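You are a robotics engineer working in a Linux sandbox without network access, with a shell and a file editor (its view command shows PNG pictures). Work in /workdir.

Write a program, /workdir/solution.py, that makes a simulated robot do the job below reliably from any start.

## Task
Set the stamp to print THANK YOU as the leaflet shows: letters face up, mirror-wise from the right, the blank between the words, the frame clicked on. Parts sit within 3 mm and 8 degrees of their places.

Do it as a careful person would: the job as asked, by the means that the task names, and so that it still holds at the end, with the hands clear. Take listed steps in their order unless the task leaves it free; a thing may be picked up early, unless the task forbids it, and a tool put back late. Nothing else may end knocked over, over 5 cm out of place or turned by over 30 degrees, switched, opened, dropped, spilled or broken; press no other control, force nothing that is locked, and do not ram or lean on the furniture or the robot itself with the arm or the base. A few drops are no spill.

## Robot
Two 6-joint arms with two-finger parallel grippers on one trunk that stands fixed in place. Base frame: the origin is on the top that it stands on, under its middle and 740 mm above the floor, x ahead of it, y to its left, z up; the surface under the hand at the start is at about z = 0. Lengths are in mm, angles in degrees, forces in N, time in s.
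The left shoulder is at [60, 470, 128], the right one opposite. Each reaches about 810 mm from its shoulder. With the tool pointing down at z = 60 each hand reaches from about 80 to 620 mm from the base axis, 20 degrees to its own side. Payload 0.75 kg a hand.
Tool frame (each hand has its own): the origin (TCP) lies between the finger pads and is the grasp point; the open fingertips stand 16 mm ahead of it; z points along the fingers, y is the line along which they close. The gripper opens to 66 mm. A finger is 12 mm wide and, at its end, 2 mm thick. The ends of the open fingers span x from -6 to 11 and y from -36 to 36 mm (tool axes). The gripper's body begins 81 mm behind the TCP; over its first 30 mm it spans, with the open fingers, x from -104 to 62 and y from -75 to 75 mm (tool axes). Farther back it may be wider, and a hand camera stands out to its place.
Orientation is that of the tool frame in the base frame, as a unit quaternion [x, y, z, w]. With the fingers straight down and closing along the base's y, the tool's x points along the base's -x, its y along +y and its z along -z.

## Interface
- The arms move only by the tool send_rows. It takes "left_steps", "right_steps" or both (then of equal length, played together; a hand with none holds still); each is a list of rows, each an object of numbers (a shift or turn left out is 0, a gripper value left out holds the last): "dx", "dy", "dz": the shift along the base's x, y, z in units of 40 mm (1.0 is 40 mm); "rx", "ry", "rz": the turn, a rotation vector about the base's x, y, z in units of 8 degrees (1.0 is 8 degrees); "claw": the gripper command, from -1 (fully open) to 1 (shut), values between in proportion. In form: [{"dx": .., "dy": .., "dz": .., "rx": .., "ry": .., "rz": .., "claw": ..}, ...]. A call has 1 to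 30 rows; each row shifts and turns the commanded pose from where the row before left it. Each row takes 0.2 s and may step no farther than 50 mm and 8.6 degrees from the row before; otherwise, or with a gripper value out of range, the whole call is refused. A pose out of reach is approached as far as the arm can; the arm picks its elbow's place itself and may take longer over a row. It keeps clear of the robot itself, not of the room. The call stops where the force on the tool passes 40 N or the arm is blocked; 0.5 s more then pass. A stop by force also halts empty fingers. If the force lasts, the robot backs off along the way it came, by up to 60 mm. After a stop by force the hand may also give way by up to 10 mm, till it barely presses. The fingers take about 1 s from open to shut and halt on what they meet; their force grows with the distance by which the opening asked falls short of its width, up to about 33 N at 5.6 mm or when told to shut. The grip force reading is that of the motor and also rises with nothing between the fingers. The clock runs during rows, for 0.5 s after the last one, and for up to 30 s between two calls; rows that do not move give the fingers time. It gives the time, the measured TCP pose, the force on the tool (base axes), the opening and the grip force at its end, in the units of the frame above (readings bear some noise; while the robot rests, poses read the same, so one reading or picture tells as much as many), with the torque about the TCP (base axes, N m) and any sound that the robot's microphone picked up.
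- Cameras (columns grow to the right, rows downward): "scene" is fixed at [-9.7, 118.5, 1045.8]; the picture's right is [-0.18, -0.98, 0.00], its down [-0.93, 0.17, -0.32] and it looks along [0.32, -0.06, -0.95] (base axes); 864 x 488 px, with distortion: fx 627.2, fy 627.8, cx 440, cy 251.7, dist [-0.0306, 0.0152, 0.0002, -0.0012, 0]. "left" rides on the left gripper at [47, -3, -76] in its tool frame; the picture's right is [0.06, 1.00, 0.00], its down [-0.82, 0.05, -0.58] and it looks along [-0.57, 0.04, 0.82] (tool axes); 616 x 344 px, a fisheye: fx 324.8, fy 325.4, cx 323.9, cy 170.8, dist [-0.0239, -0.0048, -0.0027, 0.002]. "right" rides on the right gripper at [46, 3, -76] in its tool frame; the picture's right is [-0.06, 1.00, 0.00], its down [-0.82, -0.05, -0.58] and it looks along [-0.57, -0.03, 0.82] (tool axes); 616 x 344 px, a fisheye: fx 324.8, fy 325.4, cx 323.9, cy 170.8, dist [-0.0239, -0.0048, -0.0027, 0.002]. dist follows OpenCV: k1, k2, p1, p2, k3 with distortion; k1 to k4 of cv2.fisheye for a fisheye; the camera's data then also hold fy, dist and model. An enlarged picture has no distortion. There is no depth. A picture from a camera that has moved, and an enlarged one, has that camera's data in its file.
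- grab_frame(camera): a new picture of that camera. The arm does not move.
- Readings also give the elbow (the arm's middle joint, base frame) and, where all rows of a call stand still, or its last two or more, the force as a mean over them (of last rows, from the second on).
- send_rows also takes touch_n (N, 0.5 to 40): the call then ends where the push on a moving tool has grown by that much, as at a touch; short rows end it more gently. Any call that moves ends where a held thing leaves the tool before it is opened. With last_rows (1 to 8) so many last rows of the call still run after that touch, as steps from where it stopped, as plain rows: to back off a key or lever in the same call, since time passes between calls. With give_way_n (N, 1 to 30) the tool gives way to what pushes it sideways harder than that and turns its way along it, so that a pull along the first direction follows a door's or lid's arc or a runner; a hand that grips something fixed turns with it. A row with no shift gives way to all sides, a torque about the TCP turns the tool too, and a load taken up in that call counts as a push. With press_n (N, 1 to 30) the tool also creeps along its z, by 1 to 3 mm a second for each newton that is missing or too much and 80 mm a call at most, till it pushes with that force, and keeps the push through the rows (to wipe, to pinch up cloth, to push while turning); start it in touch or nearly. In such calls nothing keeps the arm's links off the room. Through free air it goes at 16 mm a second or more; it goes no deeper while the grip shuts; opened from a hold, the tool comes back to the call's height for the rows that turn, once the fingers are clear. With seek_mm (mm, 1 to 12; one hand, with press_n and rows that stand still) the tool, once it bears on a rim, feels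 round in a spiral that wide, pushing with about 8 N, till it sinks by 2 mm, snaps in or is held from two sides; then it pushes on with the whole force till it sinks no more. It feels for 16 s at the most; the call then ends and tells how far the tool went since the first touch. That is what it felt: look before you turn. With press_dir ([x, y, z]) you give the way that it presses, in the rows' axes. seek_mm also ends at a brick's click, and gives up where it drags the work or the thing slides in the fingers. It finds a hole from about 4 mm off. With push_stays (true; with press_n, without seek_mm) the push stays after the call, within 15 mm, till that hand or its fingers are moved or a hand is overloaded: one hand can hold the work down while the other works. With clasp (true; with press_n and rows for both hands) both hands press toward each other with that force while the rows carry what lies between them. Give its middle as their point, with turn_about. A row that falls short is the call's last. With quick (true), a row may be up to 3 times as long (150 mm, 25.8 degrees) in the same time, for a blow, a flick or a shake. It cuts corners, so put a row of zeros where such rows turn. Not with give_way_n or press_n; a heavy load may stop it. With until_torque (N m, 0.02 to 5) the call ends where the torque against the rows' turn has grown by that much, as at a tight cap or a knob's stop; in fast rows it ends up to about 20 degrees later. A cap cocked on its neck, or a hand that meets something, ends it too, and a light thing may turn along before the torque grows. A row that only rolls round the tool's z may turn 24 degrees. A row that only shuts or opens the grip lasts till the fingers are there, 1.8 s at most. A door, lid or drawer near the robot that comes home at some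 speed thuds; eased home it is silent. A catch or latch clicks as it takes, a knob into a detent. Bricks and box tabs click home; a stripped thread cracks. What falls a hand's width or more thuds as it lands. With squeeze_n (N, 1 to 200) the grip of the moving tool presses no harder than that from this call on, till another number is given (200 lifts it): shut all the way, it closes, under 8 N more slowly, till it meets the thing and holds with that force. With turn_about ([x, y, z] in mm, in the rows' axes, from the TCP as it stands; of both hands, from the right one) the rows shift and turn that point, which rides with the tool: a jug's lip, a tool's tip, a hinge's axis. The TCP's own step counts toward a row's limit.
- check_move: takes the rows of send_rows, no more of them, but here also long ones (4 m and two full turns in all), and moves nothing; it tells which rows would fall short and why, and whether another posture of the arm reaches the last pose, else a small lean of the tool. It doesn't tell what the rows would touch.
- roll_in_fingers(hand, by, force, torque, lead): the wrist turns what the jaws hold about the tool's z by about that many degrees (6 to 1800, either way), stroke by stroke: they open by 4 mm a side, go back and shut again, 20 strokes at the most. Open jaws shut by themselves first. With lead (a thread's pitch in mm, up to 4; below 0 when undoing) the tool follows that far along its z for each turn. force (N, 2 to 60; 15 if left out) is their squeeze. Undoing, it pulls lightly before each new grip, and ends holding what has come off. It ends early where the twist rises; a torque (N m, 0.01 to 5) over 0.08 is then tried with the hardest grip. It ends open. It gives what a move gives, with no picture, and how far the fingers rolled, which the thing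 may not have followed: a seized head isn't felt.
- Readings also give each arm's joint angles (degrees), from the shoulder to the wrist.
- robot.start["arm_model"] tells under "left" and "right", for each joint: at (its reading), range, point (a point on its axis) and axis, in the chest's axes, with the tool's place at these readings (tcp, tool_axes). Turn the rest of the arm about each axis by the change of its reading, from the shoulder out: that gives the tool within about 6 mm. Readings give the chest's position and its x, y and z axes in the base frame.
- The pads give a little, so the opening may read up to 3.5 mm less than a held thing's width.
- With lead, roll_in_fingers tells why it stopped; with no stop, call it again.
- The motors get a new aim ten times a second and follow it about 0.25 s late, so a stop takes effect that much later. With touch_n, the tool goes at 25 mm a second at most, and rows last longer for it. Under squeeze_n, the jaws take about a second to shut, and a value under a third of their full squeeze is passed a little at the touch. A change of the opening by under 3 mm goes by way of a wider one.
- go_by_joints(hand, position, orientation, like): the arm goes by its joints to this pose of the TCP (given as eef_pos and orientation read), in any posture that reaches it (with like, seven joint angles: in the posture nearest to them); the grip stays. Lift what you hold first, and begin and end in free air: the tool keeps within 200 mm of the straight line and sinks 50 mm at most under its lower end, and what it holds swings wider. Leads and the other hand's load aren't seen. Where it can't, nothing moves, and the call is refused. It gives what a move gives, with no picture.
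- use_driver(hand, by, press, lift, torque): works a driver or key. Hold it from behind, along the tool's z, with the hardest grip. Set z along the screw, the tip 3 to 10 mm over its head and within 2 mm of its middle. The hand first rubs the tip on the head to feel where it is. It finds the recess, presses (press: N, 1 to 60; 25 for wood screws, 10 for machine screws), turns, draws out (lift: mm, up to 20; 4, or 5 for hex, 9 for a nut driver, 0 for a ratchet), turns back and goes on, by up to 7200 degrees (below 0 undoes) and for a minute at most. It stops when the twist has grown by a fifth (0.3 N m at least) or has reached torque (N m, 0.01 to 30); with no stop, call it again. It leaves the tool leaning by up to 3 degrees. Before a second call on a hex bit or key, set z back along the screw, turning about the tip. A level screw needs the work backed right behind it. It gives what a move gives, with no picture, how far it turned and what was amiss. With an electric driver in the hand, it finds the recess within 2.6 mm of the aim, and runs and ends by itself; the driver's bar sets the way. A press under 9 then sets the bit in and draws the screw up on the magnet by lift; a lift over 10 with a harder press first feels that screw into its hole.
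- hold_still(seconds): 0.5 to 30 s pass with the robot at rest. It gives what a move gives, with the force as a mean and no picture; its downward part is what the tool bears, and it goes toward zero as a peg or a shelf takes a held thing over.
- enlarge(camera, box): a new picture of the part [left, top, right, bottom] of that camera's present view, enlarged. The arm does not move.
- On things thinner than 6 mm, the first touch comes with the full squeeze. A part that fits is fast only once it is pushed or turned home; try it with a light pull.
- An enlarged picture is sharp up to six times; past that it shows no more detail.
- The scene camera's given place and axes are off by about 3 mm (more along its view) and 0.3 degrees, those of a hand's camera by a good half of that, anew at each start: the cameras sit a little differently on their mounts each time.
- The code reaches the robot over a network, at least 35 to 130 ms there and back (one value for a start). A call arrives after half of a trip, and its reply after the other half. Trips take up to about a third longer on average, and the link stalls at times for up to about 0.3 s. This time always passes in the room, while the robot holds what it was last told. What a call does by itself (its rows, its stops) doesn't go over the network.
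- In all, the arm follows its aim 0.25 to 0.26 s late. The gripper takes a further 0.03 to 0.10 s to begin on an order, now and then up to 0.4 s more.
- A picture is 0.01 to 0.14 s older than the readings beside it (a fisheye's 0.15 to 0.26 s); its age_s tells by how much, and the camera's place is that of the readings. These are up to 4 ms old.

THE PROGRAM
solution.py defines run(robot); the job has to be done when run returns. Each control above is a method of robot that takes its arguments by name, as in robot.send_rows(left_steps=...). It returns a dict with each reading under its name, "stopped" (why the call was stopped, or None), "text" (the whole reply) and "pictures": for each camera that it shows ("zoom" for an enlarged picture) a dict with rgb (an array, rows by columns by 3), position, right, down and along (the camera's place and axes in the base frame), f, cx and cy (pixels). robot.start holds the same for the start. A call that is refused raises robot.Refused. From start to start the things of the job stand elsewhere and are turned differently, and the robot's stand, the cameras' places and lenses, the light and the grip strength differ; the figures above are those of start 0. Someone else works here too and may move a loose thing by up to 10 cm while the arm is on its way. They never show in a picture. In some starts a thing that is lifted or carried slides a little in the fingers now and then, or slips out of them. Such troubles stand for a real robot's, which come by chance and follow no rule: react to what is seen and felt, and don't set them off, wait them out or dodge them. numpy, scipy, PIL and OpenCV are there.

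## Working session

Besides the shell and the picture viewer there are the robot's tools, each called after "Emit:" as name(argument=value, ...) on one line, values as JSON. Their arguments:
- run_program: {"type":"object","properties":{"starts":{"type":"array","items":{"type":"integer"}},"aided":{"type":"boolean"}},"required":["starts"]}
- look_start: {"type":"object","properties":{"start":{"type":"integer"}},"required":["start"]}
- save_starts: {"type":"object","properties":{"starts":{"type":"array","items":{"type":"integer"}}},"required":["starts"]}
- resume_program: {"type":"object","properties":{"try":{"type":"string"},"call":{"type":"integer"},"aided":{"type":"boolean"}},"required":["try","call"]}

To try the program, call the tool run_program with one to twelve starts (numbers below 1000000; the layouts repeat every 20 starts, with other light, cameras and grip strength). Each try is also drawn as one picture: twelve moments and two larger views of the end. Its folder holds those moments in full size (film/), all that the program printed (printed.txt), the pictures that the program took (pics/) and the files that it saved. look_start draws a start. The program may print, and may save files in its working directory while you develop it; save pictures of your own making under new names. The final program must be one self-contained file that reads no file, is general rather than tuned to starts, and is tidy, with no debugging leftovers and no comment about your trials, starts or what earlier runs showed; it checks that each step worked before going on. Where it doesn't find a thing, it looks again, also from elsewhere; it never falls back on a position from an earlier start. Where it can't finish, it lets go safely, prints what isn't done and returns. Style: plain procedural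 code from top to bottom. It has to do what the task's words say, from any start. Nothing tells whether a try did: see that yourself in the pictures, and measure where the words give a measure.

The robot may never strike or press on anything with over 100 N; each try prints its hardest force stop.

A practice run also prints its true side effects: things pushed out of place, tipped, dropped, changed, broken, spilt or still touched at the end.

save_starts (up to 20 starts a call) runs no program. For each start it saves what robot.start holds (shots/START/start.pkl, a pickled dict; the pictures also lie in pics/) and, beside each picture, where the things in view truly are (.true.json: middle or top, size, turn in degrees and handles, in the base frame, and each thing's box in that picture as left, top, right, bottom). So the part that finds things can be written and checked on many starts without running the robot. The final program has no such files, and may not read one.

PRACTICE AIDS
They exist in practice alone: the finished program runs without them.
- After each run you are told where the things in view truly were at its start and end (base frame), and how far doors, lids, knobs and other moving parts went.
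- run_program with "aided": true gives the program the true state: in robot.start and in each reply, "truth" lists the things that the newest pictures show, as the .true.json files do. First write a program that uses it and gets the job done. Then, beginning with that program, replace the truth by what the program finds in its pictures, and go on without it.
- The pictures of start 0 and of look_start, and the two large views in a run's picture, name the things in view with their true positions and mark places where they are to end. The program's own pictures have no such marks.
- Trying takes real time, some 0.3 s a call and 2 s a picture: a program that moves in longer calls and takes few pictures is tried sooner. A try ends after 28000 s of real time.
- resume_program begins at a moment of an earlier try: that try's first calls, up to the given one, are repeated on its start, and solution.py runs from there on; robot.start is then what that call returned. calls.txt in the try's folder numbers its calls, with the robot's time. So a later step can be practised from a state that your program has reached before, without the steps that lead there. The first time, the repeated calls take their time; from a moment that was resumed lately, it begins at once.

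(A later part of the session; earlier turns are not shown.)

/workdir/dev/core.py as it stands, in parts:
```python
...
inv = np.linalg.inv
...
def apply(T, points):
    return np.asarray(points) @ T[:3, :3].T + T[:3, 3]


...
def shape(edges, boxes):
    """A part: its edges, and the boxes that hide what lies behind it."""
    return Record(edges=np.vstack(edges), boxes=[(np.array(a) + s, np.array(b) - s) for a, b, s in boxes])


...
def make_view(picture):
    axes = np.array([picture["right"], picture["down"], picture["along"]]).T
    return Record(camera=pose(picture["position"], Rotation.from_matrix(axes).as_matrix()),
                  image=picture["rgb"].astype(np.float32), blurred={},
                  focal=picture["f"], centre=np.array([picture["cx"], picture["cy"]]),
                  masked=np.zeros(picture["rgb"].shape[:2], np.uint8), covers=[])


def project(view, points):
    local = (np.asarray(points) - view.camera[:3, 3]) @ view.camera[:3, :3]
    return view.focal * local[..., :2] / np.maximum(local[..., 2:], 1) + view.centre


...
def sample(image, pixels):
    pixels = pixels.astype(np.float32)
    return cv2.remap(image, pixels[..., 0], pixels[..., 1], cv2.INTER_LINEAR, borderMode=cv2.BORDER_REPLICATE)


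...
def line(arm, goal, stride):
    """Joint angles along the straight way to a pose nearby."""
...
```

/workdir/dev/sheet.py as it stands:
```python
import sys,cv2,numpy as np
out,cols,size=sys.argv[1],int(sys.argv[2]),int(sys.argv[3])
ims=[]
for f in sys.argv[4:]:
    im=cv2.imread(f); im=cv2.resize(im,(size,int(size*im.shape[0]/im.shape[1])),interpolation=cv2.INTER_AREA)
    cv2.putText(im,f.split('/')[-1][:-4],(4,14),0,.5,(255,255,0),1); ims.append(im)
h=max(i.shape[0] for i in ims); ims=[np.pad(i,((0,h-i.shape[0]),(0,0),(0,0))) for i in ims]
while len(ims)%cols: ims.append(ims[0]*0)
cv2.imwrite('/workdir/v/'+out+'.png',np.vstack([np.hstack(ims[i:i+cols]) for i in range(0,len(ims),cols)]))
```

```bash
cd /workdir; cat dev/devlib.py dev/x4.py dev/build.py; cat runs/009_start1/printed.txt; ls runs/009_start1
```

```text
# ================= DEV ONLY
import pickle, traceback, time
np.set_printoptions(precision=1, suppress=True, linewidth=200)
class Recorder:
    def __init__(s, robot): s.robot=robot; s.start=robot.start; s.Refused=robot.Refused; s.log=[]
    def __getattr__(s, name):
        def call(**kw):
            r=getattr(s.robot,name)(**kw)
            k={a:b for a,b in r.items() if a!='pictures'}
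            k['pictures']={c:{a:(b if a!='rgb' else cv2.imencode('.png',b)[1]) for a,b in p.items()} for c,p in (r.get('pictures') or {}).items()}
            s.log.append((name,kw,k)); return r
        return call
def overlay(name, view, items):
    im=view.image.astype(np.uint8).copy()
    im[cv2.morphologyEx(view.masked,cv2.MORPH_GRADIENT,np.ones((2,2),np.uint8))>0]=(255,255,0)
    for part,T in items:
        P,px,n,w=visible_edges(view,part,T)
        for u in px[in_sight(view,P)]: cv2.circle(im,(int(u[0]*16),int(u[1]*16)),14,(0,255,0),-1,cv2.LINE_AA,4)
    cv2.imwrite(name+'.jpg',im[:,:,::-1])
def truth_pose(t):
    n=t['name']; T=pose(t['centre'],turn(EZ*t['yaw']))
    if 'holder' in n: return T@pose((0,8,9.5))
    if 'frame' in n: return T@pose((0,0,3))
    T[2,3]=t['foot_top_z'][0]; return T
def grip(flip,pitch):
    return pose((0,0,21),turn(EZ*flip)@turn(EY*pitch)@DOWN)@pose((-2.5,0,-10.5))
def travel(job,arm,goal,z=115,**kw):
    now=tool_pose(arm); q=arm.joints+arm.bias; path=[]
    if now[2,3]<z-10:
        path=line(arm,raised(now,z-now[2,3]),30); q=path[-1]
    top=raised(goal,max(0,z-goal[2,3])); q1=posture(arm,top,0)
    if q1 is None: q1=posture(arm,goal,0)
    path+=sweep(arm,q,q1)+sweep(arm,q1,posture(arm,goal,0))
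    return follow(job,arm,path,**kw)
def park(job,arm): travel(job,arm,home(arm))
def run(robot):
    robot=Recorder(robot)
    job=Record(robot=robot,trace=[],arms={h:make_arm(robot.start,h) for h in('left','right')})
    try: work(job)
    except Exception: traceback.print_exc()
    pickle.dump((robot.log,job.trace),open('log.pkl','wb'))
def extra(r): return [l for l in r['text'].split('\n') if not l.startswith(('left_','right_','time_s','chest','left j','right j'))]
def look(job,arm,part,S,pts,seated,name,first=False):
    v=hand_view(job,arm,pts,25); tool=tool_pose(arm)
    fb=locate(v,part,[tool@arm.held],5)
    v.covers=[(part,fb.pose)]+[(block_shape(WORD[j]),job.holder@seat(j)) for j in seated]
    fh=locate(v,holder_shape(),[job.holder@spin(EZ*a) for a in ((-3,0,3) if first else (0,))],8 if first else 3,peaks=2)
    overlay(name,v,[(part,fb.pose),(holder_shape(),fh.pose)])
    e=difference(inv(fh.pose@S)@fb.pose,np.eye(4))
    print(f' {name} sc {fb.score:.2f} {fh.score:.2f} hold',difference(fh.pose,job.holder),'in seat',e,'F',arm.force)
    arm.held=inv(tool)@fb.pose; job.holder=fh.pose
    return e
def work(job):
    robot=job.robot
    for a in job.arms.values(): go_home(job,a)
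    truth={t['name']:t for t in robot.start['truth']}
    truth.update({t['name']:t for t in robot.grab_frame(camera='scene')['truth']})
    print([(t['centre'],t['size']) for t in robot.grab_frame(camera='right')['truth'] if 'basket' in t['name']])
    job.holder=truth_pose(truth['letter holder']); last=None; seated=[]
    for i,L in enumerate(WORD):
        if L not in 'TAblankU': continue
        t=truth['blank spacer block' if L=='blank' else f'letter {L.lower()} block']
        if t['tilt']: continue
        B=truth_pose(t); opts=[]
        for arm,flip,pitch in product(job.arms.values(),(0,180),(0,-12,12,-24,24)):
            G=grip(flip,pitch); Ts=[B@G,raised(B@G,60),job.holder@seat(i)@G,raised(job.holder@seat(i)@G,60)]
            if any(posture(arm,T,12) is None for T in Ts): continue
            P=apply(B@G,[[-104,0,-95],[62,0,-80],[0,75,-90],[0,-75,-90]])
            if (P[:,0]>470+.36*P[:,2]).any() or norm(P[:,:2],axis=1).min()<70: continue
            opts.append((abs(pitch)+max(0,max(stretch(arm,T) for T in Ts)-540),flip,pitch,arm.hand))
        if not opts: print(L,'skip'); continue
        _,flip,pitch,h=min(opts); arm=job.arms[h]; G=grip(flip,pitch)
        if last is not None and last is not arm: park(job,last)
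        last=arm; part=block_shape(L)
        print('==',L,h,flip,pitch)
        travel(job,arm,B@G@pose((5,0,-60)),opening=30,rest=1)
        v=hand_view(job,arm,apply(B,[BLOCK_MIDDLE]),40)
        f=locate(v,part,[B@spin(EZ*a) for a in(-8,0,8)],28)
        B=learn_bias(arm,f.pose,B,(2,2,1.5,.4,.4,1.5))
        glide(job,arm,B@G@pose((0,0,-20)),rest=1)
        glide(job,arm,B@G,stride=8,rest=1); print(' grip err',difference(B@G,tool_pose(arm)))
        r=send(job,arm,[],opening=0,rest=4)
        arm.held=inv(tool_pose(arm))@B; S=seat(i)
        travel(job,arm,raised(job.holder@S@inv(arm.held),35),rest=2)
        pts=lambda:np.vstack([apply(tool_pose(arm)@arm.held,[[0,0,0],[0,0,29]]),apply(job.holder@S,[[-30,0,12],[30,0,12]])])
        e=look(job,arm,part,S,pts(),seated,L+'0',True)
        glide(job,arm,job.holder@S@pose((0,0,16.5))@inv(arm.held),stride=8,rest=2)
        e=look(job,arm,part,S,pts(),seated,L+'1')
        if norm(e[:2])>.8:
            steer(job,arm,[job.holder@S@pose((0,0,13))],rest=2); e=look(job,arm,part,S,pts(),seated,L+'2')
        r=steer(job,arm,[job.holder@S@pose((0,0,z)) for z in(11.5,8.5,5.5,2)],rest=2,free=False)
        e=look(job,arm,part,S,pts(),seated,L+'3')
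        send(job,arm,[],opening=30,rest=2)
        glide(job,arm,tool_pose(arm)@pose((0,0,-35)))
        seated.append(i)
    arm=job.arms['right']
    if last is not None and last is not arm: park(job,last)
    F=truth_pose(truth['retaining frame']); part=frame_shape()
    G=pose((0,0,-5.5),DOWN)@pose((-2.5,0,-16))
    F=min([F,F@spin(180*EZ)],key=lambda F:abs(posture(arm,F@G)[5]) if posture(arm,F@G) is not None else 999)
    travel(job,arm,F@G@pose((0,0,-55)),opening=60,rest=1)
    v=hand_view(job,arm,apply(F,corners((-104,-20,0),(104,20,0))),20)
    f=locate(v,part,[F@spin(EZ*a) for a in(-3,0,3)],20,peaks=2); overlay('F0',v,[(part,f.pose)]); print('frame',f.score,difference(f.pose,F))
    F=learn_bias(arm,f.pose,F,(2,2,1.5,.4,.4,1.5))
    glide(job,arm,F@G@pose((0,0,-18)),rest=2)
    v=hand_view(job,arm,apply(F,corners((-104,-20,0),(104,20,0))),20)
    f=locate(v,part,[F],5); overlay('F1',v,[(part,f.pose)]); print('frame',f.score,difference(f.pose,F)); F=f.pose
    glide(job,arm,F@G,stride=6,rest=1); print(' grip err',difference(F@G,tool_pose(arm)))
    r=send(job,arm,[],opening=0,rest=5); print(arm.opening,r['right_grip_force'])
    arm.held=inv(tool_pose(arm))@F
    S=min([pose((0,0,6)),pose((0,0,6))@spin(180*EZ)],key=lambda S:abs(posture(arm,job.holder@S@G)[5]) if posture(arm,job.holder@S@G) is not None else 999)
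    travel(job,arm,raised(job.holder@S@inv(arm.held),40),rest=2)
    pts=lambda:apply(job.holder,corners((-104,-20,0),(104,20,20)))
    e=look(job,arm,part,S,pts(),seated,'Fa',True)
    glide(job,arm,job.holder@S@pose((0,0,25))@inv(arm.held),stride=8,rest=2)
    e=look(job,arm,part,S,pts(),seated,'Fb')
    for zs,n in(((21,),'Fc'),((18,15,11),'Fd'),((7,4),'Fe'),((0,-3),'Ff'),((-8,-13),'Fg')):
        r=steer(job,arm,[job.holder@S@pose((0,0,z)) for z in zs],rest=2,free=zs[-1]>20); print(extra(r))
        e=look(job,arm,part,S,pts(),seated,n)
    r=glide(job,arm,tool_pose(arm),rest=1,free=False)
    r=send(job,arm,[],opening=58,rest=3); print(extra(r))
    F=tool_pose(arm)@arm.held
    glide(job,arm,tool_pose(arm)@pose((0,0,-35)),rest=2); arm.held=inv(tool_pose(arm))@F
    e=look(job,arm,part,S,pts(),seated,'Fh')
    for x in (0,):
        T=job.holder@S@pose((x,0,0),DOWN)@pose((-2.5,0,-16))
        glide(job,arm,raised(T,4),opening=26,rest=1,stride=10)
        for n in (8,16,25):
            r=send(job,arm,[],rest=8,press_n=n); print('press',n,difference(tool_pose(arm),T),arm.force,r['stopped'],extra(r))
        arm.command=forward(arm,arm.joints)[0]
        glide(job,arm,raised(T,35),rest=2,free=False); print(difference(tool_pose(arm),raised(T,35)))
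    arm.held=inv(tool_pose(arm))@job.holder@S
    e=look(job,arm,part,S,pts(),seated,'Fi')
    park(job,arm); go_home(job,arm)
    arm=job.arms['left']; sc=robot.start['pictures']['scene']
    if sc['along'][2]<-.9:
      for R in (turn(EZ*-45)@np.array([[0,0,1.],[1,0,0],[0,1,0]]),turn(EZ*-45)@np.array([[0,0,1.],[0,1,0],[-1,0,0]])):
        r=robot.go_by_joints(hand='left',position=[400,130,260],orientation=Rotation.from_matrix(R).as_quat().tolist()); take_reading(arm,r)
        P=apply(tool_pose(arm),corners((-120,-90,-240),(80,90,30))); X=(P-sc['position'])@np.array([sc['right'],sc['down'],sc['along']]).T
        px=sc['f']*X[:,:2]/X[:,2:]+[sc['cx'],sc['cy']]
        robot.enlarge(camera='scene',box=[int(x) for x in np.clip(np.r_[px.min(0),px.max(0)],0,[864,488,864,488])])
        print('side',tool_pose(arm).round(3).tolist())
import sys,glob
tail=sys.argv[1:]
src=''.join(open(f).read() for f in sorted(glob.glob('/workdir/dev/src/[0-9]*.py')))
open('/workdir/dev/core.py','w').write(src)
if tail!=['none']:
    open('/workdir/solution.py','w').write(src+''.join(open('/workdir/dev/'+t).read() for t in tail))
[([350.0, -525.0, 25.0], [300.0, 230.0, 50.0])]
== T right 180 24
 grip err [-0.5 -0.5  0.4 -0.   0.3  0.4]
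 T0 sc 0.95 0.70 hold [-1.5 -1.   3.6  0.8 -2.8  0.6] in seat [ 3.7 -2.  21.7 -0.6  3.6 -1.4] F [1.2 0.  2. ]
 T1 sc 0.96 0.87 hold [0.8 0.4 1.9 0.1 0.1 0.2] in seat [ 0.3 -2.1 12.5 -0.4  0.6 -0.2] F [2.1 8.9 0.3]
 T2 sc 0.96 0.86 hold [-0.5 -0.2 -1.1  0.2 -1.5  0.1] in seat [-0.4  2.4 14.6  0.8  2.3  0.1] F [-0.6 -2.8 -1.8]
 T3 sc 0.98 0.89 hold [-0.2 -0.  -0.1  0.1  0.1  0. ] in seat [ 0.1 -0.8  1.5  0.   2.2  0. ] F [1.  1.8 3. ]
== A right 180 12
 grip err [ 0.6 -1.2  0.  -0.   0.2 -0. ]
 A0 sc 0.91 0.58 hold [ 3.5  0.9 -0.8  1.5 -0.5 -0. ] in seat [ 1.5  0.3 30.2 -1.3  1.3 -0.3] F [-1.1  0.7  2.6]
 A1 sc 0.89 0.62 hold [-1.1 -0.8 -1.4 -0.4 -0.2  0. ] in seat [ 2.3 -1.  16.3  0.5  0.  -0.3] F [ 2.1 10.2 -1.2]
 A2 sc 0.90 0.64 hold [-0.4 -0.2 -0.3 -0.3  0.   0. ] in seat [-0.5 -0.8 12.7  1.1  0.4  0.2] F [0.7 1.2 1.2]
 A3 sc 0.90 0.85 hold [-1.1 -0.5 -2.4 -1.3  0.6 -0.2] in seat [ 0.5  0.3  5.3  2.1 -0.6  0.2] F [ 0.4 -0.5  2.1]
== blank left 0 0
 grip err [-1.1 -0.1 -1.5  0.2  0.1 -0. ]
 blank0 sc 0.80 0.82 hold [-0.4  3.4  1.  -1.4  0.9 -0.3] in seat [ 1.  -1.4 33.5 -0.2 -1.5 -0.4] F [ 0.4 -0.8  2.4]
 blank1 sc 0.85 0.85 hold [-0.   0.   0.7  0.2  0.4 -0. ] in seat [ 0.3 -0.8 14.  -0.2 -0.1  0.1] F [-1.2  0.8  1.9]
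 blank2 sc 0.85 0.85 hold [-0.1 -0.4 -0.   0.1  0.   0. ] in seat [-0.2 -0.2 12.7 -0.1 -0.2 -0. ] F [-0.3 -0.8  2.1]
 blank3 sc 0.75 0.83 hold [-0.   0.3  0.4  0.1  0.  -0. ] in seat [-0.5 -0.5  0.5  0.   1.8 -0.2] F [-0.4  0.5  2.8]
== U left 0 0
 grip err [ 0.2  0.8 -0.3  0.2  0.1  0.4]
 U0 sc 0.84 0.84 hold [-2.9  1.7 -0.2 -0.1 -0.9 -0. ] in seat [ 5.2 -3.6 32.8  0.4  1.4 -0.7] F [ 0.5 -0.4  2. ]
 U1 sc 0.85 0.84 hold [-0.1  0.4 -0.1 -0.   0.1 -0. ] in seat [ 0.5 -0.6 16.6  0.1 -0.  -0.1] F [ 0.1 -0.3  1.4]
 U2 sc 0.86 0.85 hold [-0.2 -0.3  0.   0.3  0.1  0. ] in seat [-0.6 -0.1 12.7  0.   0.   0. ] F [0.8 0.5 1.1]
 U3 sc 0.72 0.82 hold [ 0.4  0.   0.   0.  -0.1 -0. ] in seat [-1.4  0.3  1.5  0.5  0.5  0.4] F [0.4 0.8 1. ]
frame 0.931593331639224 [ 2.  -0.7 -5.3  0.3 -0.5  0.2]
frame 0.8477306759953969 [-0.5  0.3  3.  -0.1 -0.  -0.1]
 grip err [-0.1  0.3  1.4  0.1 -0.1  0. ]
39.0 25.1
 Fa sc 0.13 0.73 hold [  7.2 -11.9   0.    0.1  -0.5  -0.1] in seat [117.8 -91.6  52.2   1.9   1.8  48.7] F [-4.3 -8.8 -1.6]
 Fb sc 0.51 0.47 hold [ 1.3  0.7  0.8  0.9 -0.3 -1. ] in seat [ 5.7  0.  30.8  1.9 -0.1  1.2] F [0.9 2.  2.1]
[]
 Fc sc 0.52 0.45 hold [-0.2  0.2 -0.2  0.6  0.7  0.6] in seat [11.7  0.5 29.   3.1 -0.2  0.7] F [0.3 1.7 2. ]
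[]
 Fd sc 0.49 0.43 hold [-3.  -0.3  0.1 -0.3  0.5  0.1] in seat [ 6.  -1.5 20.5  4.9  1.   0.7] F [-0.5  0.5  1.4]
[]
 Fe sc 0.34 0.47 hold [ 2.7  0.2  0.5  1.2  0.1 -1. ] in seat [6.4 4.2 5.3 4.8 0.9 1. ] F [-0.6 -2.4  2.3]
[]
 Ff sc 0.30 0.44 hold [ 0.4 -2.1 -1.5  2.4  0.5  0.4] in seat [ 5.6 -2.5  7.7  2.5  1.9 -0.9] F [ 0.2 -2.6  6.3]
[]
 Fg sc 0.39 0.52 hold [-0.   1.5  0.6 -0.4  1.   1. ] in seat [-2.  -0.5  6.9  4.7  0.4  0.2] F [-0.4 -5.3 19.5]
[]
 Fh sc 0.38 0.34 hold [-0.1  0.8 -1.2 -0.4  1.   0.1] in seat [ 0.3 -1.2  0.5  6.4 -4.1 -0.2] F [ 1.2  2.4 -2.4]
press 8 [ 0.8  3.3 -2.7  0.7 -0.9  0. ] [-1.5 -2.9 10.6] None []
press 16 [ 0.8  4.1 -3.1  1.  -0.9  0.1] [-1.7 -4.7 16.3] None []
press 25 [ 0.9  5.2 -3.   1.5 -1.   0.2] [ -3.8 -11.2  26.3] None []
[  1.2  -1.9 -23.   -0.8   1.   -0.3]
 Fi sc 0.45 0.32 hold [-0.3  1.1 -0.6 -0.1 -0.4  0.4] in seat [-7.7 -1.9 -4.7 -0.3 -2.4 -0.6] F [-0.3  0.2 -3.4]
side [[0.739, -0.024, 0.673, 386.73], [0.673, -0.005, -0.739, 121.153], [0.022, 1.0, 0.012, 257.94], [0.0, 0.0, 0.0, 1.0]]
side [[0.034, 0.739, 0.673, 385.726], [0.012, 0.673, -0.739, 120.708], [-0.999, 0.033, 0.014, 257.464], [0.0, 0.0, 0.0, 1.0]]
A0.jpg
A1.jpg
A2.jpg
A3.jpg
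F0.jpg
F1.jpg
Fa.jpg
Fb.jpg
Fc.jpg
Fd.jpg
Fe.jpg
Ff.jpg
Fg.jpg
Fh.jpg
Fi.jpg
T0.jpg
T1.jpg
T2.jpg
T3.jpg
U0.jpg
U1.jpg
U2.jpg
U3.jpg
blank0.jpg
blank1.jpg
blank2.jpg
blank3.jpg
calls.txt
film
film.png
log.pkl
pics
printed.txt
solution.py
```

```bash
cd /workdir; python dev/sheet.py f91 3 460 runs/009_start1/F0.jpg runs/009_start1/F1.jpg runs/009_start1/Fa.jpg runs/009_start1/Fb.jpg runs/009_start1/Fe.jpg runs/009_start1/Fi.jpg; tail -42 runs/009_start1/calls.txt | cut -c1-200; ls runs/009_start1/pics | tail -4
```

```text
61 89.3 s enlarge
62 91.4 s send_rows
63 91.5 s enlarge
64 92.9 s send_rows
65 94.0 s send_rows
66 97.8 s send_rows
67 101.8 s send_rows
68 101.9 s enlarge
69 103.7 s send_rows
70 103.8 s enlarge
71 105.3 s send_rows
72 107.3 s send_rows
73 109.5 s send_rows
74 109.7 s enlarge
75 115.1 s send_rows
76 115.2 s enlarge
77 116.6 s send_rows
78 116.7 s enlarge
79 118.5 s send_rows
80 118.6 s enlarge
81 120.2 s send_rows
82 120.3 s enlarge
83 121.9 s send_rows
84 122.0 s enlarge
85 123.6 s send_rows
86 123.8 s enlarge
87 124.9 s send_rows
88 127.8 s send_rows
89 129.4 s send_rows
90 129.6 s enlarge
91 131.4 s send_rows
92 133.7 s send_rows
93 135.9 s send_rows
94 138.1 s send_rows
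95 139.6 s send_rows
96 139.7 s enlarge
97 144.1 s send_rows
98 145.1 s go_by_joints
99 148.5 s go_by_joints
100 148.6 s enlarge
101 150.6 s go_by_joints
102 150.7 s enlarge
121_zoom.json
121_zoom.png
123_zoom.json
123_zoom.png
```

View /workdir/v/f91.png

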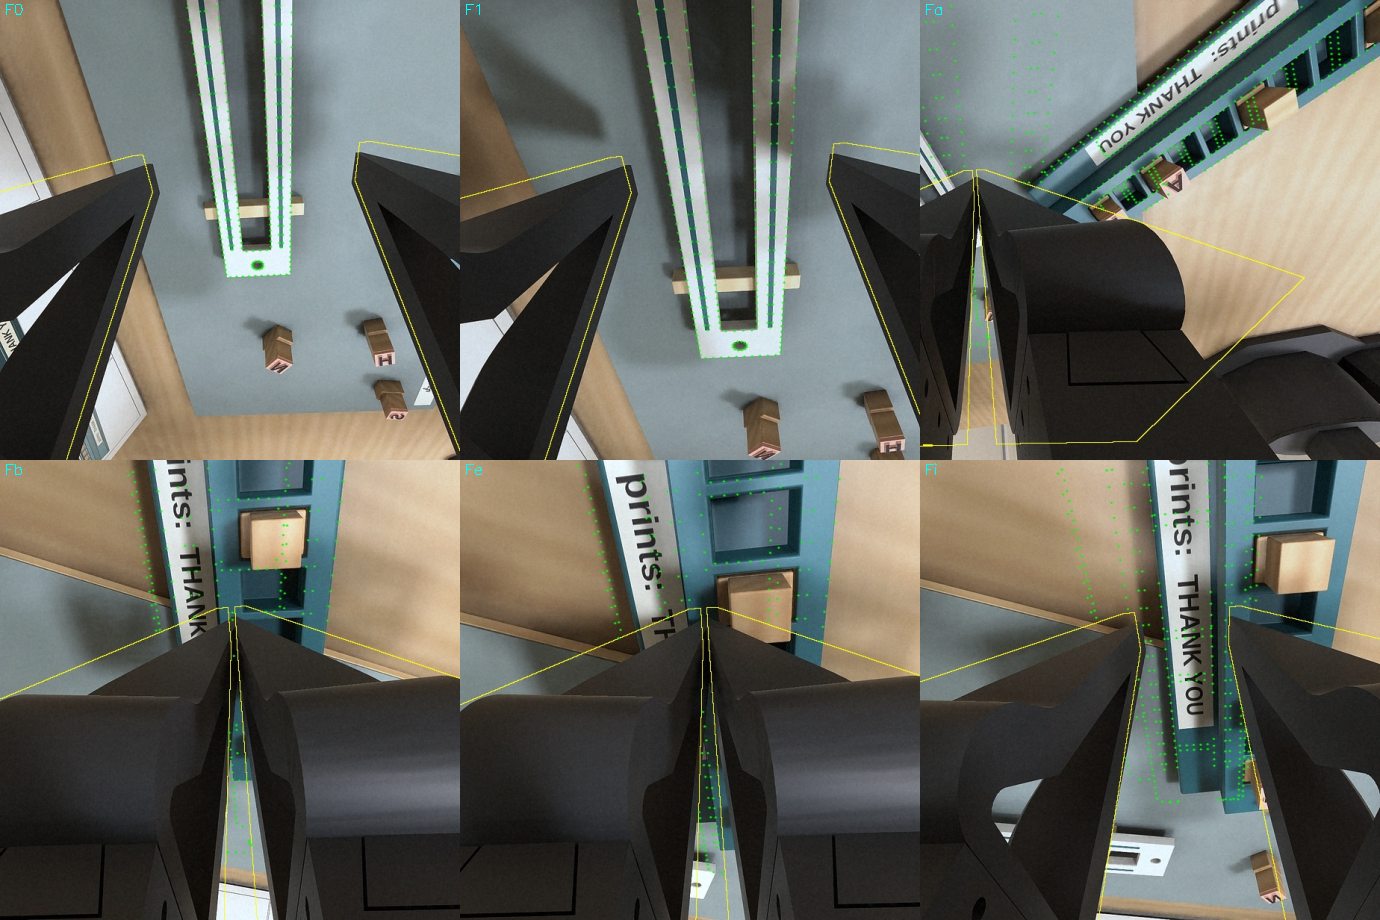

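```bash
cd /workdir; cat > dev/c1.py <<'E'
import pickle,sys
log,trace=pickle.load(open('runs/009_start1/log.pkl','rb'))
for i,(n,kw,r) in enumerate(log):
    if 70<=i<=78:
        print(i,n,{k:(len(v) if isinstance(v,list) else v) for k,v in kw.items()})
        if n=='send_rows': print('   ',r['stopped'],'|',r['text'][:900].replace('\n',' ; '))
E
python dev/c1.py; python dev/sheet.py side 2 700 runs/009_start1/pics/121_zoom.png runs/009_start1/pics/123_zoom.png $(ls runs/009_start0/pics/*zoom.png | tail -2)
```

```text
70 send_rows {'right_steps': 4}
    None | time_s: 105.3 ; left_eef_pos: [274.0, 488.2, 265.4] ; left_orientation: [-0.013, 1.0, -0.017, -0.008] ; left_wrist_force: [-0.9, -0.8, -2.0] ; left_torque: [0.05, -0.02, 0.04] ; left_gripper_width: 30.0 ; left_grip_force: 0.2 ; left_joint angles: [-6.5, -26.1, 0.0, 108.2, 1.8, 99.0, -4.7] ; left_elbow: [-18.1, 461.1, 424.0] ; right_eef_pos: [383.4, -17.0, 31.1] ; right_orientation: [-0.695, 0.719, 0.005, 0.009] ; right_wrist_force: [1.5, 1.0, 2.2] ; right_torque: [-0.07, 0.05, 0.09] ; right_gripper_width: 60.1 ; right_grip_force: 0.1 ; right_joint angles: [54.4, 46.6, 0.0, 54.9, 0.3, 77.4, -33.9] ; right_elbow: [211.0, -259.9, 291.0] ; right joints allow a turn about the tool's z of: [200.0, -140.0] ; chest position: [0.1, -0.1, 128.1] ; chest axes: [[1.0, 0.0, 0.0], [0.0, 1.0, 0.0], [0.0, 0.0, 1.0]]
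71 send_rows {'right_steps': 5}
    None | time_s: 107.3 ; left_eef_pos: [274.1, 488.2, 265.6] ; left_orientation: [-0.013, 1.0, -0.017, -0.008] ; left_wrist_force: [-1.1, -1.2, -1.9] ; left_mean force: [-1.33, -0.63, -1.46] ; left_torque: [0.04, -0.03, 0.02] ; left_gripper_width: 30.0 ; left_grip_force: 0.0 ; left_joint angles: [-6.5, -26.1, 0.0, 108.2, 1.8, 99.0, -4.7] ; left_elbow: [-18.1, 461.1, 424.0] ; right_eef_pos: [383.1, -17.6, 29.3] ; right_orientation: [-0.694, 0.72, 0.004, 0.008] ; right_wrist_force: [-2.0, -1.5, 1.7] ; right_mean force: [-0.27, -0.28, 1.49] ; right_torque: [0.1, 0.0, 0.03] ; right_gripper_width: 39.0 ; right_grip_force: 25.1 ; right_joint angles: [54.4, 46.7, 0.0, 55.2, 0.3, 77.1, -33.6] ; right_elbow: [211.0, -259.0, 291.1] ; right joints allow a turn about the tool's z of: [200.0, -140.0] ; chest position: [0.1, -0.1, 128.1] ; chest axes: [[1.0, 0.0, 0.0], [0.0, 1.0, 0.0], [0.0, 0.0, 1.0]]
72 send_rows {'right_steps': 16}
    stopped in row 8 (right hand): the held thing left the tool; the commanded pose is now the measured one | time_s: 109.5 ; left_eef_pos: [274.1, 488.3, 265.7] ; left_orientation: [-0.014, 1.0, -0.017, -0.007] ; left_wrist_force: [0.2, -0.3, 0.0] ; left_torque: [-0.01, -0.01, 0.02] ; left_gripper_width: 30.0 ; left_grip_force: 0.1 ; left_joint angles: [-6.5, -26.1, 0.0, 108.1, 1.8, 99.0, -4.8] ; left_elbow: [-18.1, 461.1, 424.0] ; right_eef_pos: [331.7, -1.5, 110.5] ; right_orientation: [-0.564, 0.826, -0.003, 0.009] ; right_wrist_force: [-4.3, -8.8, -1.6] ; right_torque: [0.13, 0.05, -0.02] ; right_gripper_width: 0.0 ; right_grip_force: 19.8 ; right_joint angles: [60.2, 40.1, 0.0, 51.6, -0.7, 87.5, -8.5] ; right_elbow: [178.9, -262.9, 318.9] ; right joints allow a turn about the tool's z of: [180.0, -160.0] ; chest position: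 [0.1, -0.1, 128.1] ; chest axes: [[1.0, 0.0, 0.0], [0.0, 1.0, 0.0], [0.0, 0.0, 1.0]] ; stopped in row 8 (right hand): the held thing left the tool; the commanded pose is now the measured one
73 enlarge {'camera': 'right', 'box': 4}
74 send_rows {'right_steps': 22}
    None | time_s: 115.1 ; left_eef_pos: [274.2, 488.3, 265.8] ; left_orientation: [-0.014, 1.0, -0.017, -0.007] ; left_wrist_force: [1.0, 0.3, 0.0] ; left_mean force: [0.0, -0.18, 0.15] ; left_torque: [0.01, -0.02, 0.02] ; left_gripper_width: 30.0 ; left_grip_force: 0.0 ; left_joint angles: [-6.6, -26.1, 0.0, 108.1, 1.8, 99.0, -4.8] ; left_elbow: [-18.1, 461.1, 424.0] ; right_eef_pos: [191.7, 37.1, 80.0] ; right_orientation: [-0.175, 0.984, 0.002, 0.039] ; right_wrist_force: [0.9, 2.0, 2.1] ; right_mean force: [0.21, -0.16, 1.49] ; right_torque: [-0.09, -0.05, 0.06] ; right_gripper_width: 0.0 ; right_grip_force: 20.4 ; right_joint angles: [77.0, 35.5, 0.0, 65.8, -4.1, 76.8, 57.6] ; right_elbow: [109.9, -253.1, 337.8] ; right joints allow a turn about the tool's z of: [110.0, -230.0] ; chest position: [0.1, -0.1, 128.1] ; chest axes: [[1.0, 0.0, 0.0], [0.0, 1.0, 0.0], [0.0, 0.0, 1.0]]
75 enlarge {'camera': 'right', 'box': 4}
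76 send_rows {'right_steps': 3}
    None | time_s: 116.6 ; left_eef_pos: [274.2, 488.3, 265.8] ; left_orientation: [-0.014, 1.0, -0.017, -0.007] ; left_wrist_force: [0.3, 0.7, 0.1] ; left_mean force: [0.19, -0.15, -0.02] ; left_torque: [0.08, -0.01, 0.01] ; left_gripper_width: 30.0 ; left_grip_force: 0.1 ; left_joint angles: [-6.6, -26.1, 0.0, 108.1, 1.8, 99.0, -4.8] ; left_elbow: [-18.1, 461.1, 424.0] ; right_eef_pos: [191.2, 36.0, 75.5] ; right_orientation: [-0.164, 0.986, -0.001, 0.037] ; right_wrist_force: [0.3, 1.7, 2.0] ; right_mean force: [0.2, 0.27, 2.21] ; right_torque: [-0.09, -0.01, 0.08] ; right_gripper_width: 0.0 ; right_grip_force: 19.3 ; right_joint angles: [77.0, 35.8, 0.0, 66.1, -4.1, 76.6, 58.9] ; right_elbow: [110.1, -251.9, 337.0] ; right joints allow a turn about the tool's z of: [110.0, -230.0] ; chest position: [0.1, -0.1, 128.1] ; chest axes: [[1.0, 0.0, 0.0], [0.0, 1.0, 0.0], [0.0, 0.0, 1.0]]
77 enlarge {'camera': 'right', 'box': 4}
78 send_rows {'right_steps': 5}
    None | time_s: 118.5 ; left_eef_pos: [274.2, 488.3, 265.8] ; left_orientation: [-0.014, 1.0, -0.017, -0.007] ; left_wrist_force: [0.7, 0.7, -0.1] ; left_mean force: [-0.16, 0.09, 0.17] ; left_torque: [0.01, 0.0, 0.02] ; left_gripper_width: 30.0 ; left_grip_force: 0.1 ; left_joint angles: [-6.6, -26.1, 0.0, 108.1, 1.8, 99.0, -4.8] ; left_elbow: [-18.1, 461.1, 424.0] ; right_eef_pos: [185.3, 32.2, 62.4] ; right_orientation: [-0.158, 0.987, -0.006, 0.022] ; right_wrist_force: [-0.5, 0.5, 1.4] ; right_mean force: [0.52, 0.91, 2.1] ; right_torque: [-0.07, -0.02, 0.05] ; right_gripper_width: 0.0 ; right_grip_force: 19.4 ; right_joint angles: [77.0, 36.3, 0.0, 67.7, -2.6, 75.8, 59.4] ; right_elbow: [111.0, -250.1, 334.0] ; right joints allow a turn about the tool's z of: [110.0, -230.0] ;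 chest position: [0.1, -0.1, 128.1] ; chest axes: [[1.0, 0.0, 0.0], [0.0, 1.0, 0.0], [0.0, 0.0, 1.0]]
```

View /workdir/v/side.png

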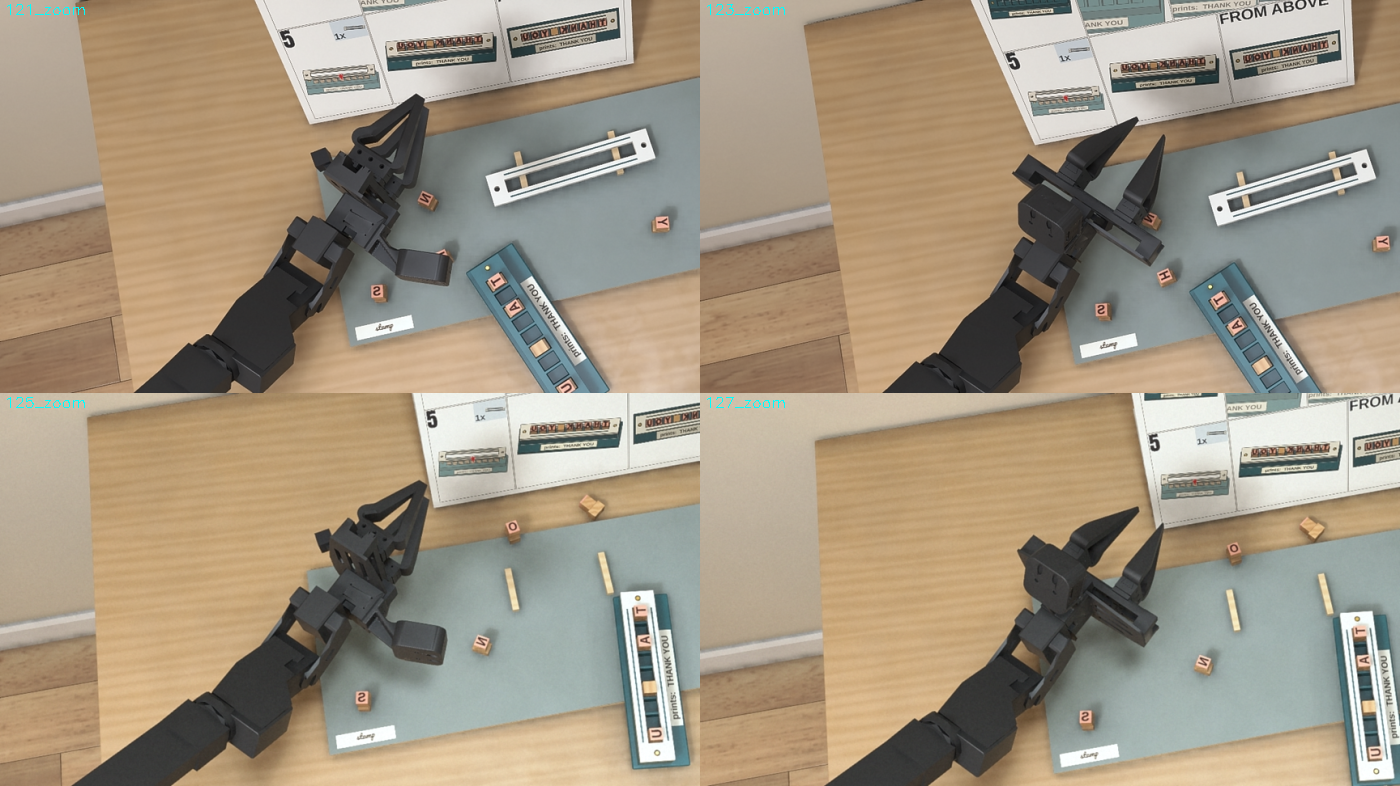

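```bash
cd /workdir; python dev/build.py none; cat > dev/c2.py <<'E'
import sys; sys.path.insert(0,'dev')
from core import *
import json,re
outs=[]
for run,names in (('009_start1',('121','123')),('009_start0',('125','127'))):
    Ts=[np.array(eval(l[5:])) for l in open(f'runs/{run}/printed.txt') if l.startswith('side')]
    for k,(n,T) in enumerate(zip(names,Ts)):
        p=json.load(open(f'runs/{run}/pics/{n}_zoom.json')); p['rgb']=cv2.imread(f'runs/{run}/pics/{n}_zoom.png')
        v=make_view(p)
        # orthographic resample in tool plane
        s=2.6
        a=np.arange(-130,130,1/s); z=np.arange(30,-250,-1/s)
        A,Z=np.meshgrid(a,z)
        P=np.stack([A,0*A,Z],-1) if k==0 else np.stack([0*A,A,Z],-1)
        im=sample(v.image,project(v,apply(T,P))); im=(255*(im/255)**.55).astype(np.uint8).copy()
        for g in range(-120,130,20):
            cv2.line(im,(int((g+130)*s),0),(int((g+130)*s),im.shape[0]),(0,200,0) if g else (0,0,255),1); cv2.putText(im,str(g),(int((g+130)*s)+1,10),0,.35,(255,0,0))
        for g in range(20,-250,-20):
            cv2.line(im,(0,int((30-g)*s)),(im.shape[1],int((30-g)*s)),(0,200,0) if g else (0,0,255),1); cv2.putText(im,str(g),(0,int((30-g)*s)),0,.35,(255,0,0))
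        outs.append(im)
        print(apply(inv(T),v.camera[:3,3]))
cv2.imwrite('v/side2.png',np.hstack(outs[:2]))
E
python dev/c2.py
```

```text
[-250.77891205  779.0515577  -139.53513613]
[-782.9754422  -240.16980869 -137.918791  ]
[-296.48752212  794.18502073 -294.81727408]
[-797.94097387 -287.88131579 -293.24032495]
```

View /workdir/v/side2.png

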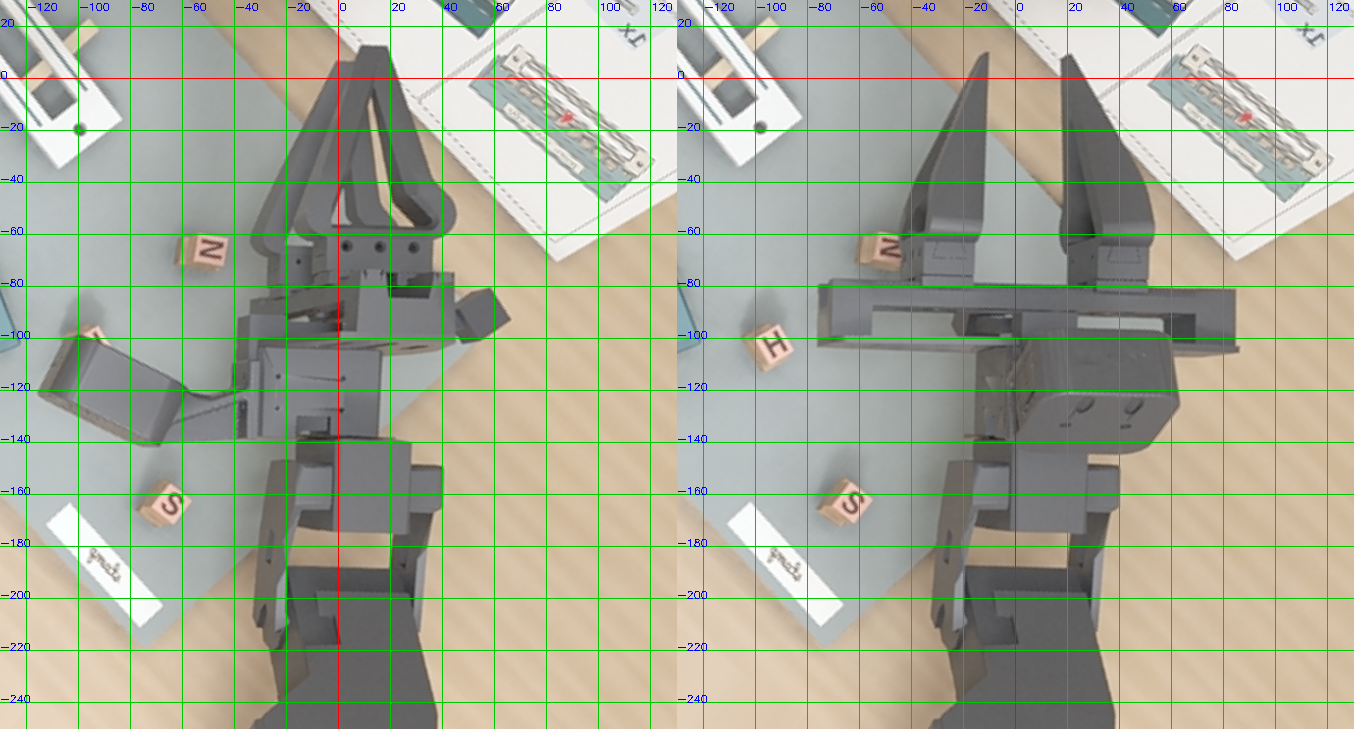

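```bash
cd /workdir; for s in 0 6; do grep -A32 '^frame' runs/009_start$s/printed.txt | grep -v '^\[\]' | grep -v '^side' | cut -c1-170; done; python dev/sheet.py f90 3 460 runs/009_start0/Fa.jpg runs/009_start0/Fc.jpg runs/009_start0/Fe.jpg runs/009_start0/Fg.jpg runs/009_start0/Fh.jpg runs/009_start0/Fi.jpg
```

```text
frame 0.9090264046769634 [ 0.3  0.9 -1.7  0.2  0.8  0.1]
frame 0.846538041403259 [ 0.1  0.2  0.8 -0.  -0.  -0. ]
 grip err [-1.2  0.7  0.1  0.1 -0.1  0.2]
38.8 32.7
 Fa sc 0.76 0.66 hold [ 1.2 -3.1  4.4  2.1  3.5 -0.3] in seat [-1.4  3.  37.1 -1.9 -3.7  0.4] F [0.2 0.7 1.4]
 Fb sc 0.78 0.75 hold [-0.5  0.4  0.4  0.7  1.  -0.1] in seat [ 0.7  0.1 24.5 -0.8 -1.3  0.1] F [-1.1  0.9  1.8]
 Fc sc 0.77 0.71 hold [-2.9  0.6  0.5 -0.4 -0.   0.1] in seat [ 2.4 -0.6 20.   0.  -0.7 -0. ] F [ 0.4  0.7 -0.2]
 Fd sc 0.78 0.69 hold [ 3.3  0.6 -0.1 -2.  -0.7  0.3] in seat [-1.7 -0.9 13.4  2.7 -2.2 -0.6] F [-0.3  0.5  3.9]
 Fe sc 0.81 0.65 hold [-1.  -1.5  0.  -0.7 -2.1 -0.2] in seat [-0.3  1.7  6.4  4.1 -2.4  0.2] F [-0.5  1.4  6.2]
 Ff sc 0.80 0.62 hold [-0.9  0.1 -0.9 -0.3  0.2 -0.2] in seat [ 2.   1.8  6.3  4.3 -0.5  0.2] F [ 0.1 -1.3 16.7]
 Fg sc 0.81 0.57 hold [-0.4  0.7  0.2 -0.2 -0.3 -0.1] in seat [ 2.6  1.6  6.3  5.3 -0.2  0.2] F [-3.5 -7.5 34.7]
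 Fh sc 0.83 0.84 hold [ 2.4  3.1  0.9 -0.4  2.8 -0.2] in seat [ 6.2 -0.6  0.5  1.5 -0.9  0.1] F [-1.  -0.3 -3. ]
press 8 [ 1.1  4.8  3.5  0.8 -0.5  0.2] [-0.8 -2.1 12. ] None ['heard: snap']
press 16 [ 1.3  5.2  3.4  1.  -0.6  0.1] [-2.2 -4.6 17.3] None []
press 25 [ 1.4  5.6  3.5  1.4 -0.8  0.1] [-3.3 -8.6 27.2] None []
[ -1.4   0.8 -12.5  -0.2   0.2   0. ]
 Fi sc 0.87 0.79 hold [ 1.1  1.7 -0.  -0.7 -0.5 -0.2] in seat [-0.6 -1.1  0.2  2.1 -0.  -0. ] F [-0.6  0.2 -3.7]
frame 0.9318408605536361 [-0.1  0.4 -2.5  0.1  0.7  0.5]
frame 0.873737087031549 [-0.3  0.5  0.9 -0.2  0.1  0.1]
 grip err [ 1.   0.8  2.9  0.4 -0.3 -0.1]
38.7 33.2
 Fa sc 0.83 0.73 hold [-3.6 -0.7  4.9 -1.7 -1.8  0.8] in seat [-0.3 -0.8 31.2  1.9 -1.5 -0. ] F [2.4 3.1 1.6]
 Fb sc 0.86 0.77 hold [ 0.5  1.  -2.1  0.7 -1.7 -0.1] in seat [-0.5 -0.4 30.4  1.6  0.5  0.1] F [-0.2  0.2  1.4]
 Fc sc 0.86 0.79 hold [ 0.6  0.4 -1.4  1.3  1.9 -0.3] in seat [ 0.6  1.2 22.8 -0.3  1.7  0.5] F [0.6 1.4 2.2]
 Fd sc 0.86 0.89 hold [ 1.1  0.4  0.1 -0.1  1.5 -0.1] in seat [ 1.4  0.3 17.5 -2.7  0.7 -0.1] F [0.  0.4 9.3]
 Fe sc 0.86 0.85 hold [ 0.1 -0.2  0.4 -0.1  0.1  0. ] in seat [ 0.5  0.1  6.5 -2.9  0.7  0. ] F [0.4 0.6 8. ]
 Ff sc 0.85 0.86 hold [ 0.2  0.2 -0.1  0.1  0.7 -0. ] in seat [ 1.3  0.4  6.6 -3.8  0.7  0.1] F [ 0.9 -0.9 16.1]
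 Fg sc 0.85 0.79 hold [-1.9  0.1  0.6 -0.5 -0.3  0.1] in seat [ 1.  -1.5  6.  -3.7 -0.3 -0.2] F [-2.3 -5.8 24.9]
 Fh sc 0.93 0.64 hold [ 1.9 -0.5  1.2 -0.9  3.1  0.1] in seat [-0.2 -0.1  0.5 -3.1 -0.8 -0.1] F [-0.7 -1.1 -4.1]
press 8 [ 1.2  4.1  1.2  0.9 -0.7 -0.2] [ 0.2  1.6 11. ] None ['heard: snap']
press 16 [ 1.3  4.3  1.1  1.4 -1.  -0.2] [-0.3  0.1 18.2] None []
press 25 [ 1.6  4.5  1.1  2.  -1.3 -0.3] [-2.5 -4.2 28.1] None []
[ -1.7  -3.7 -21.4  -0.7   1.    0.2]
 Fi sc 0.80 0.77 hold [ 2.6  1.   0.9 -0.5 -1.1  0.2] in seat [ 0.4  1.6 -1.4 -1.7 -1.2 -0.2] F [-1.8 -1.1 -3.3]
```

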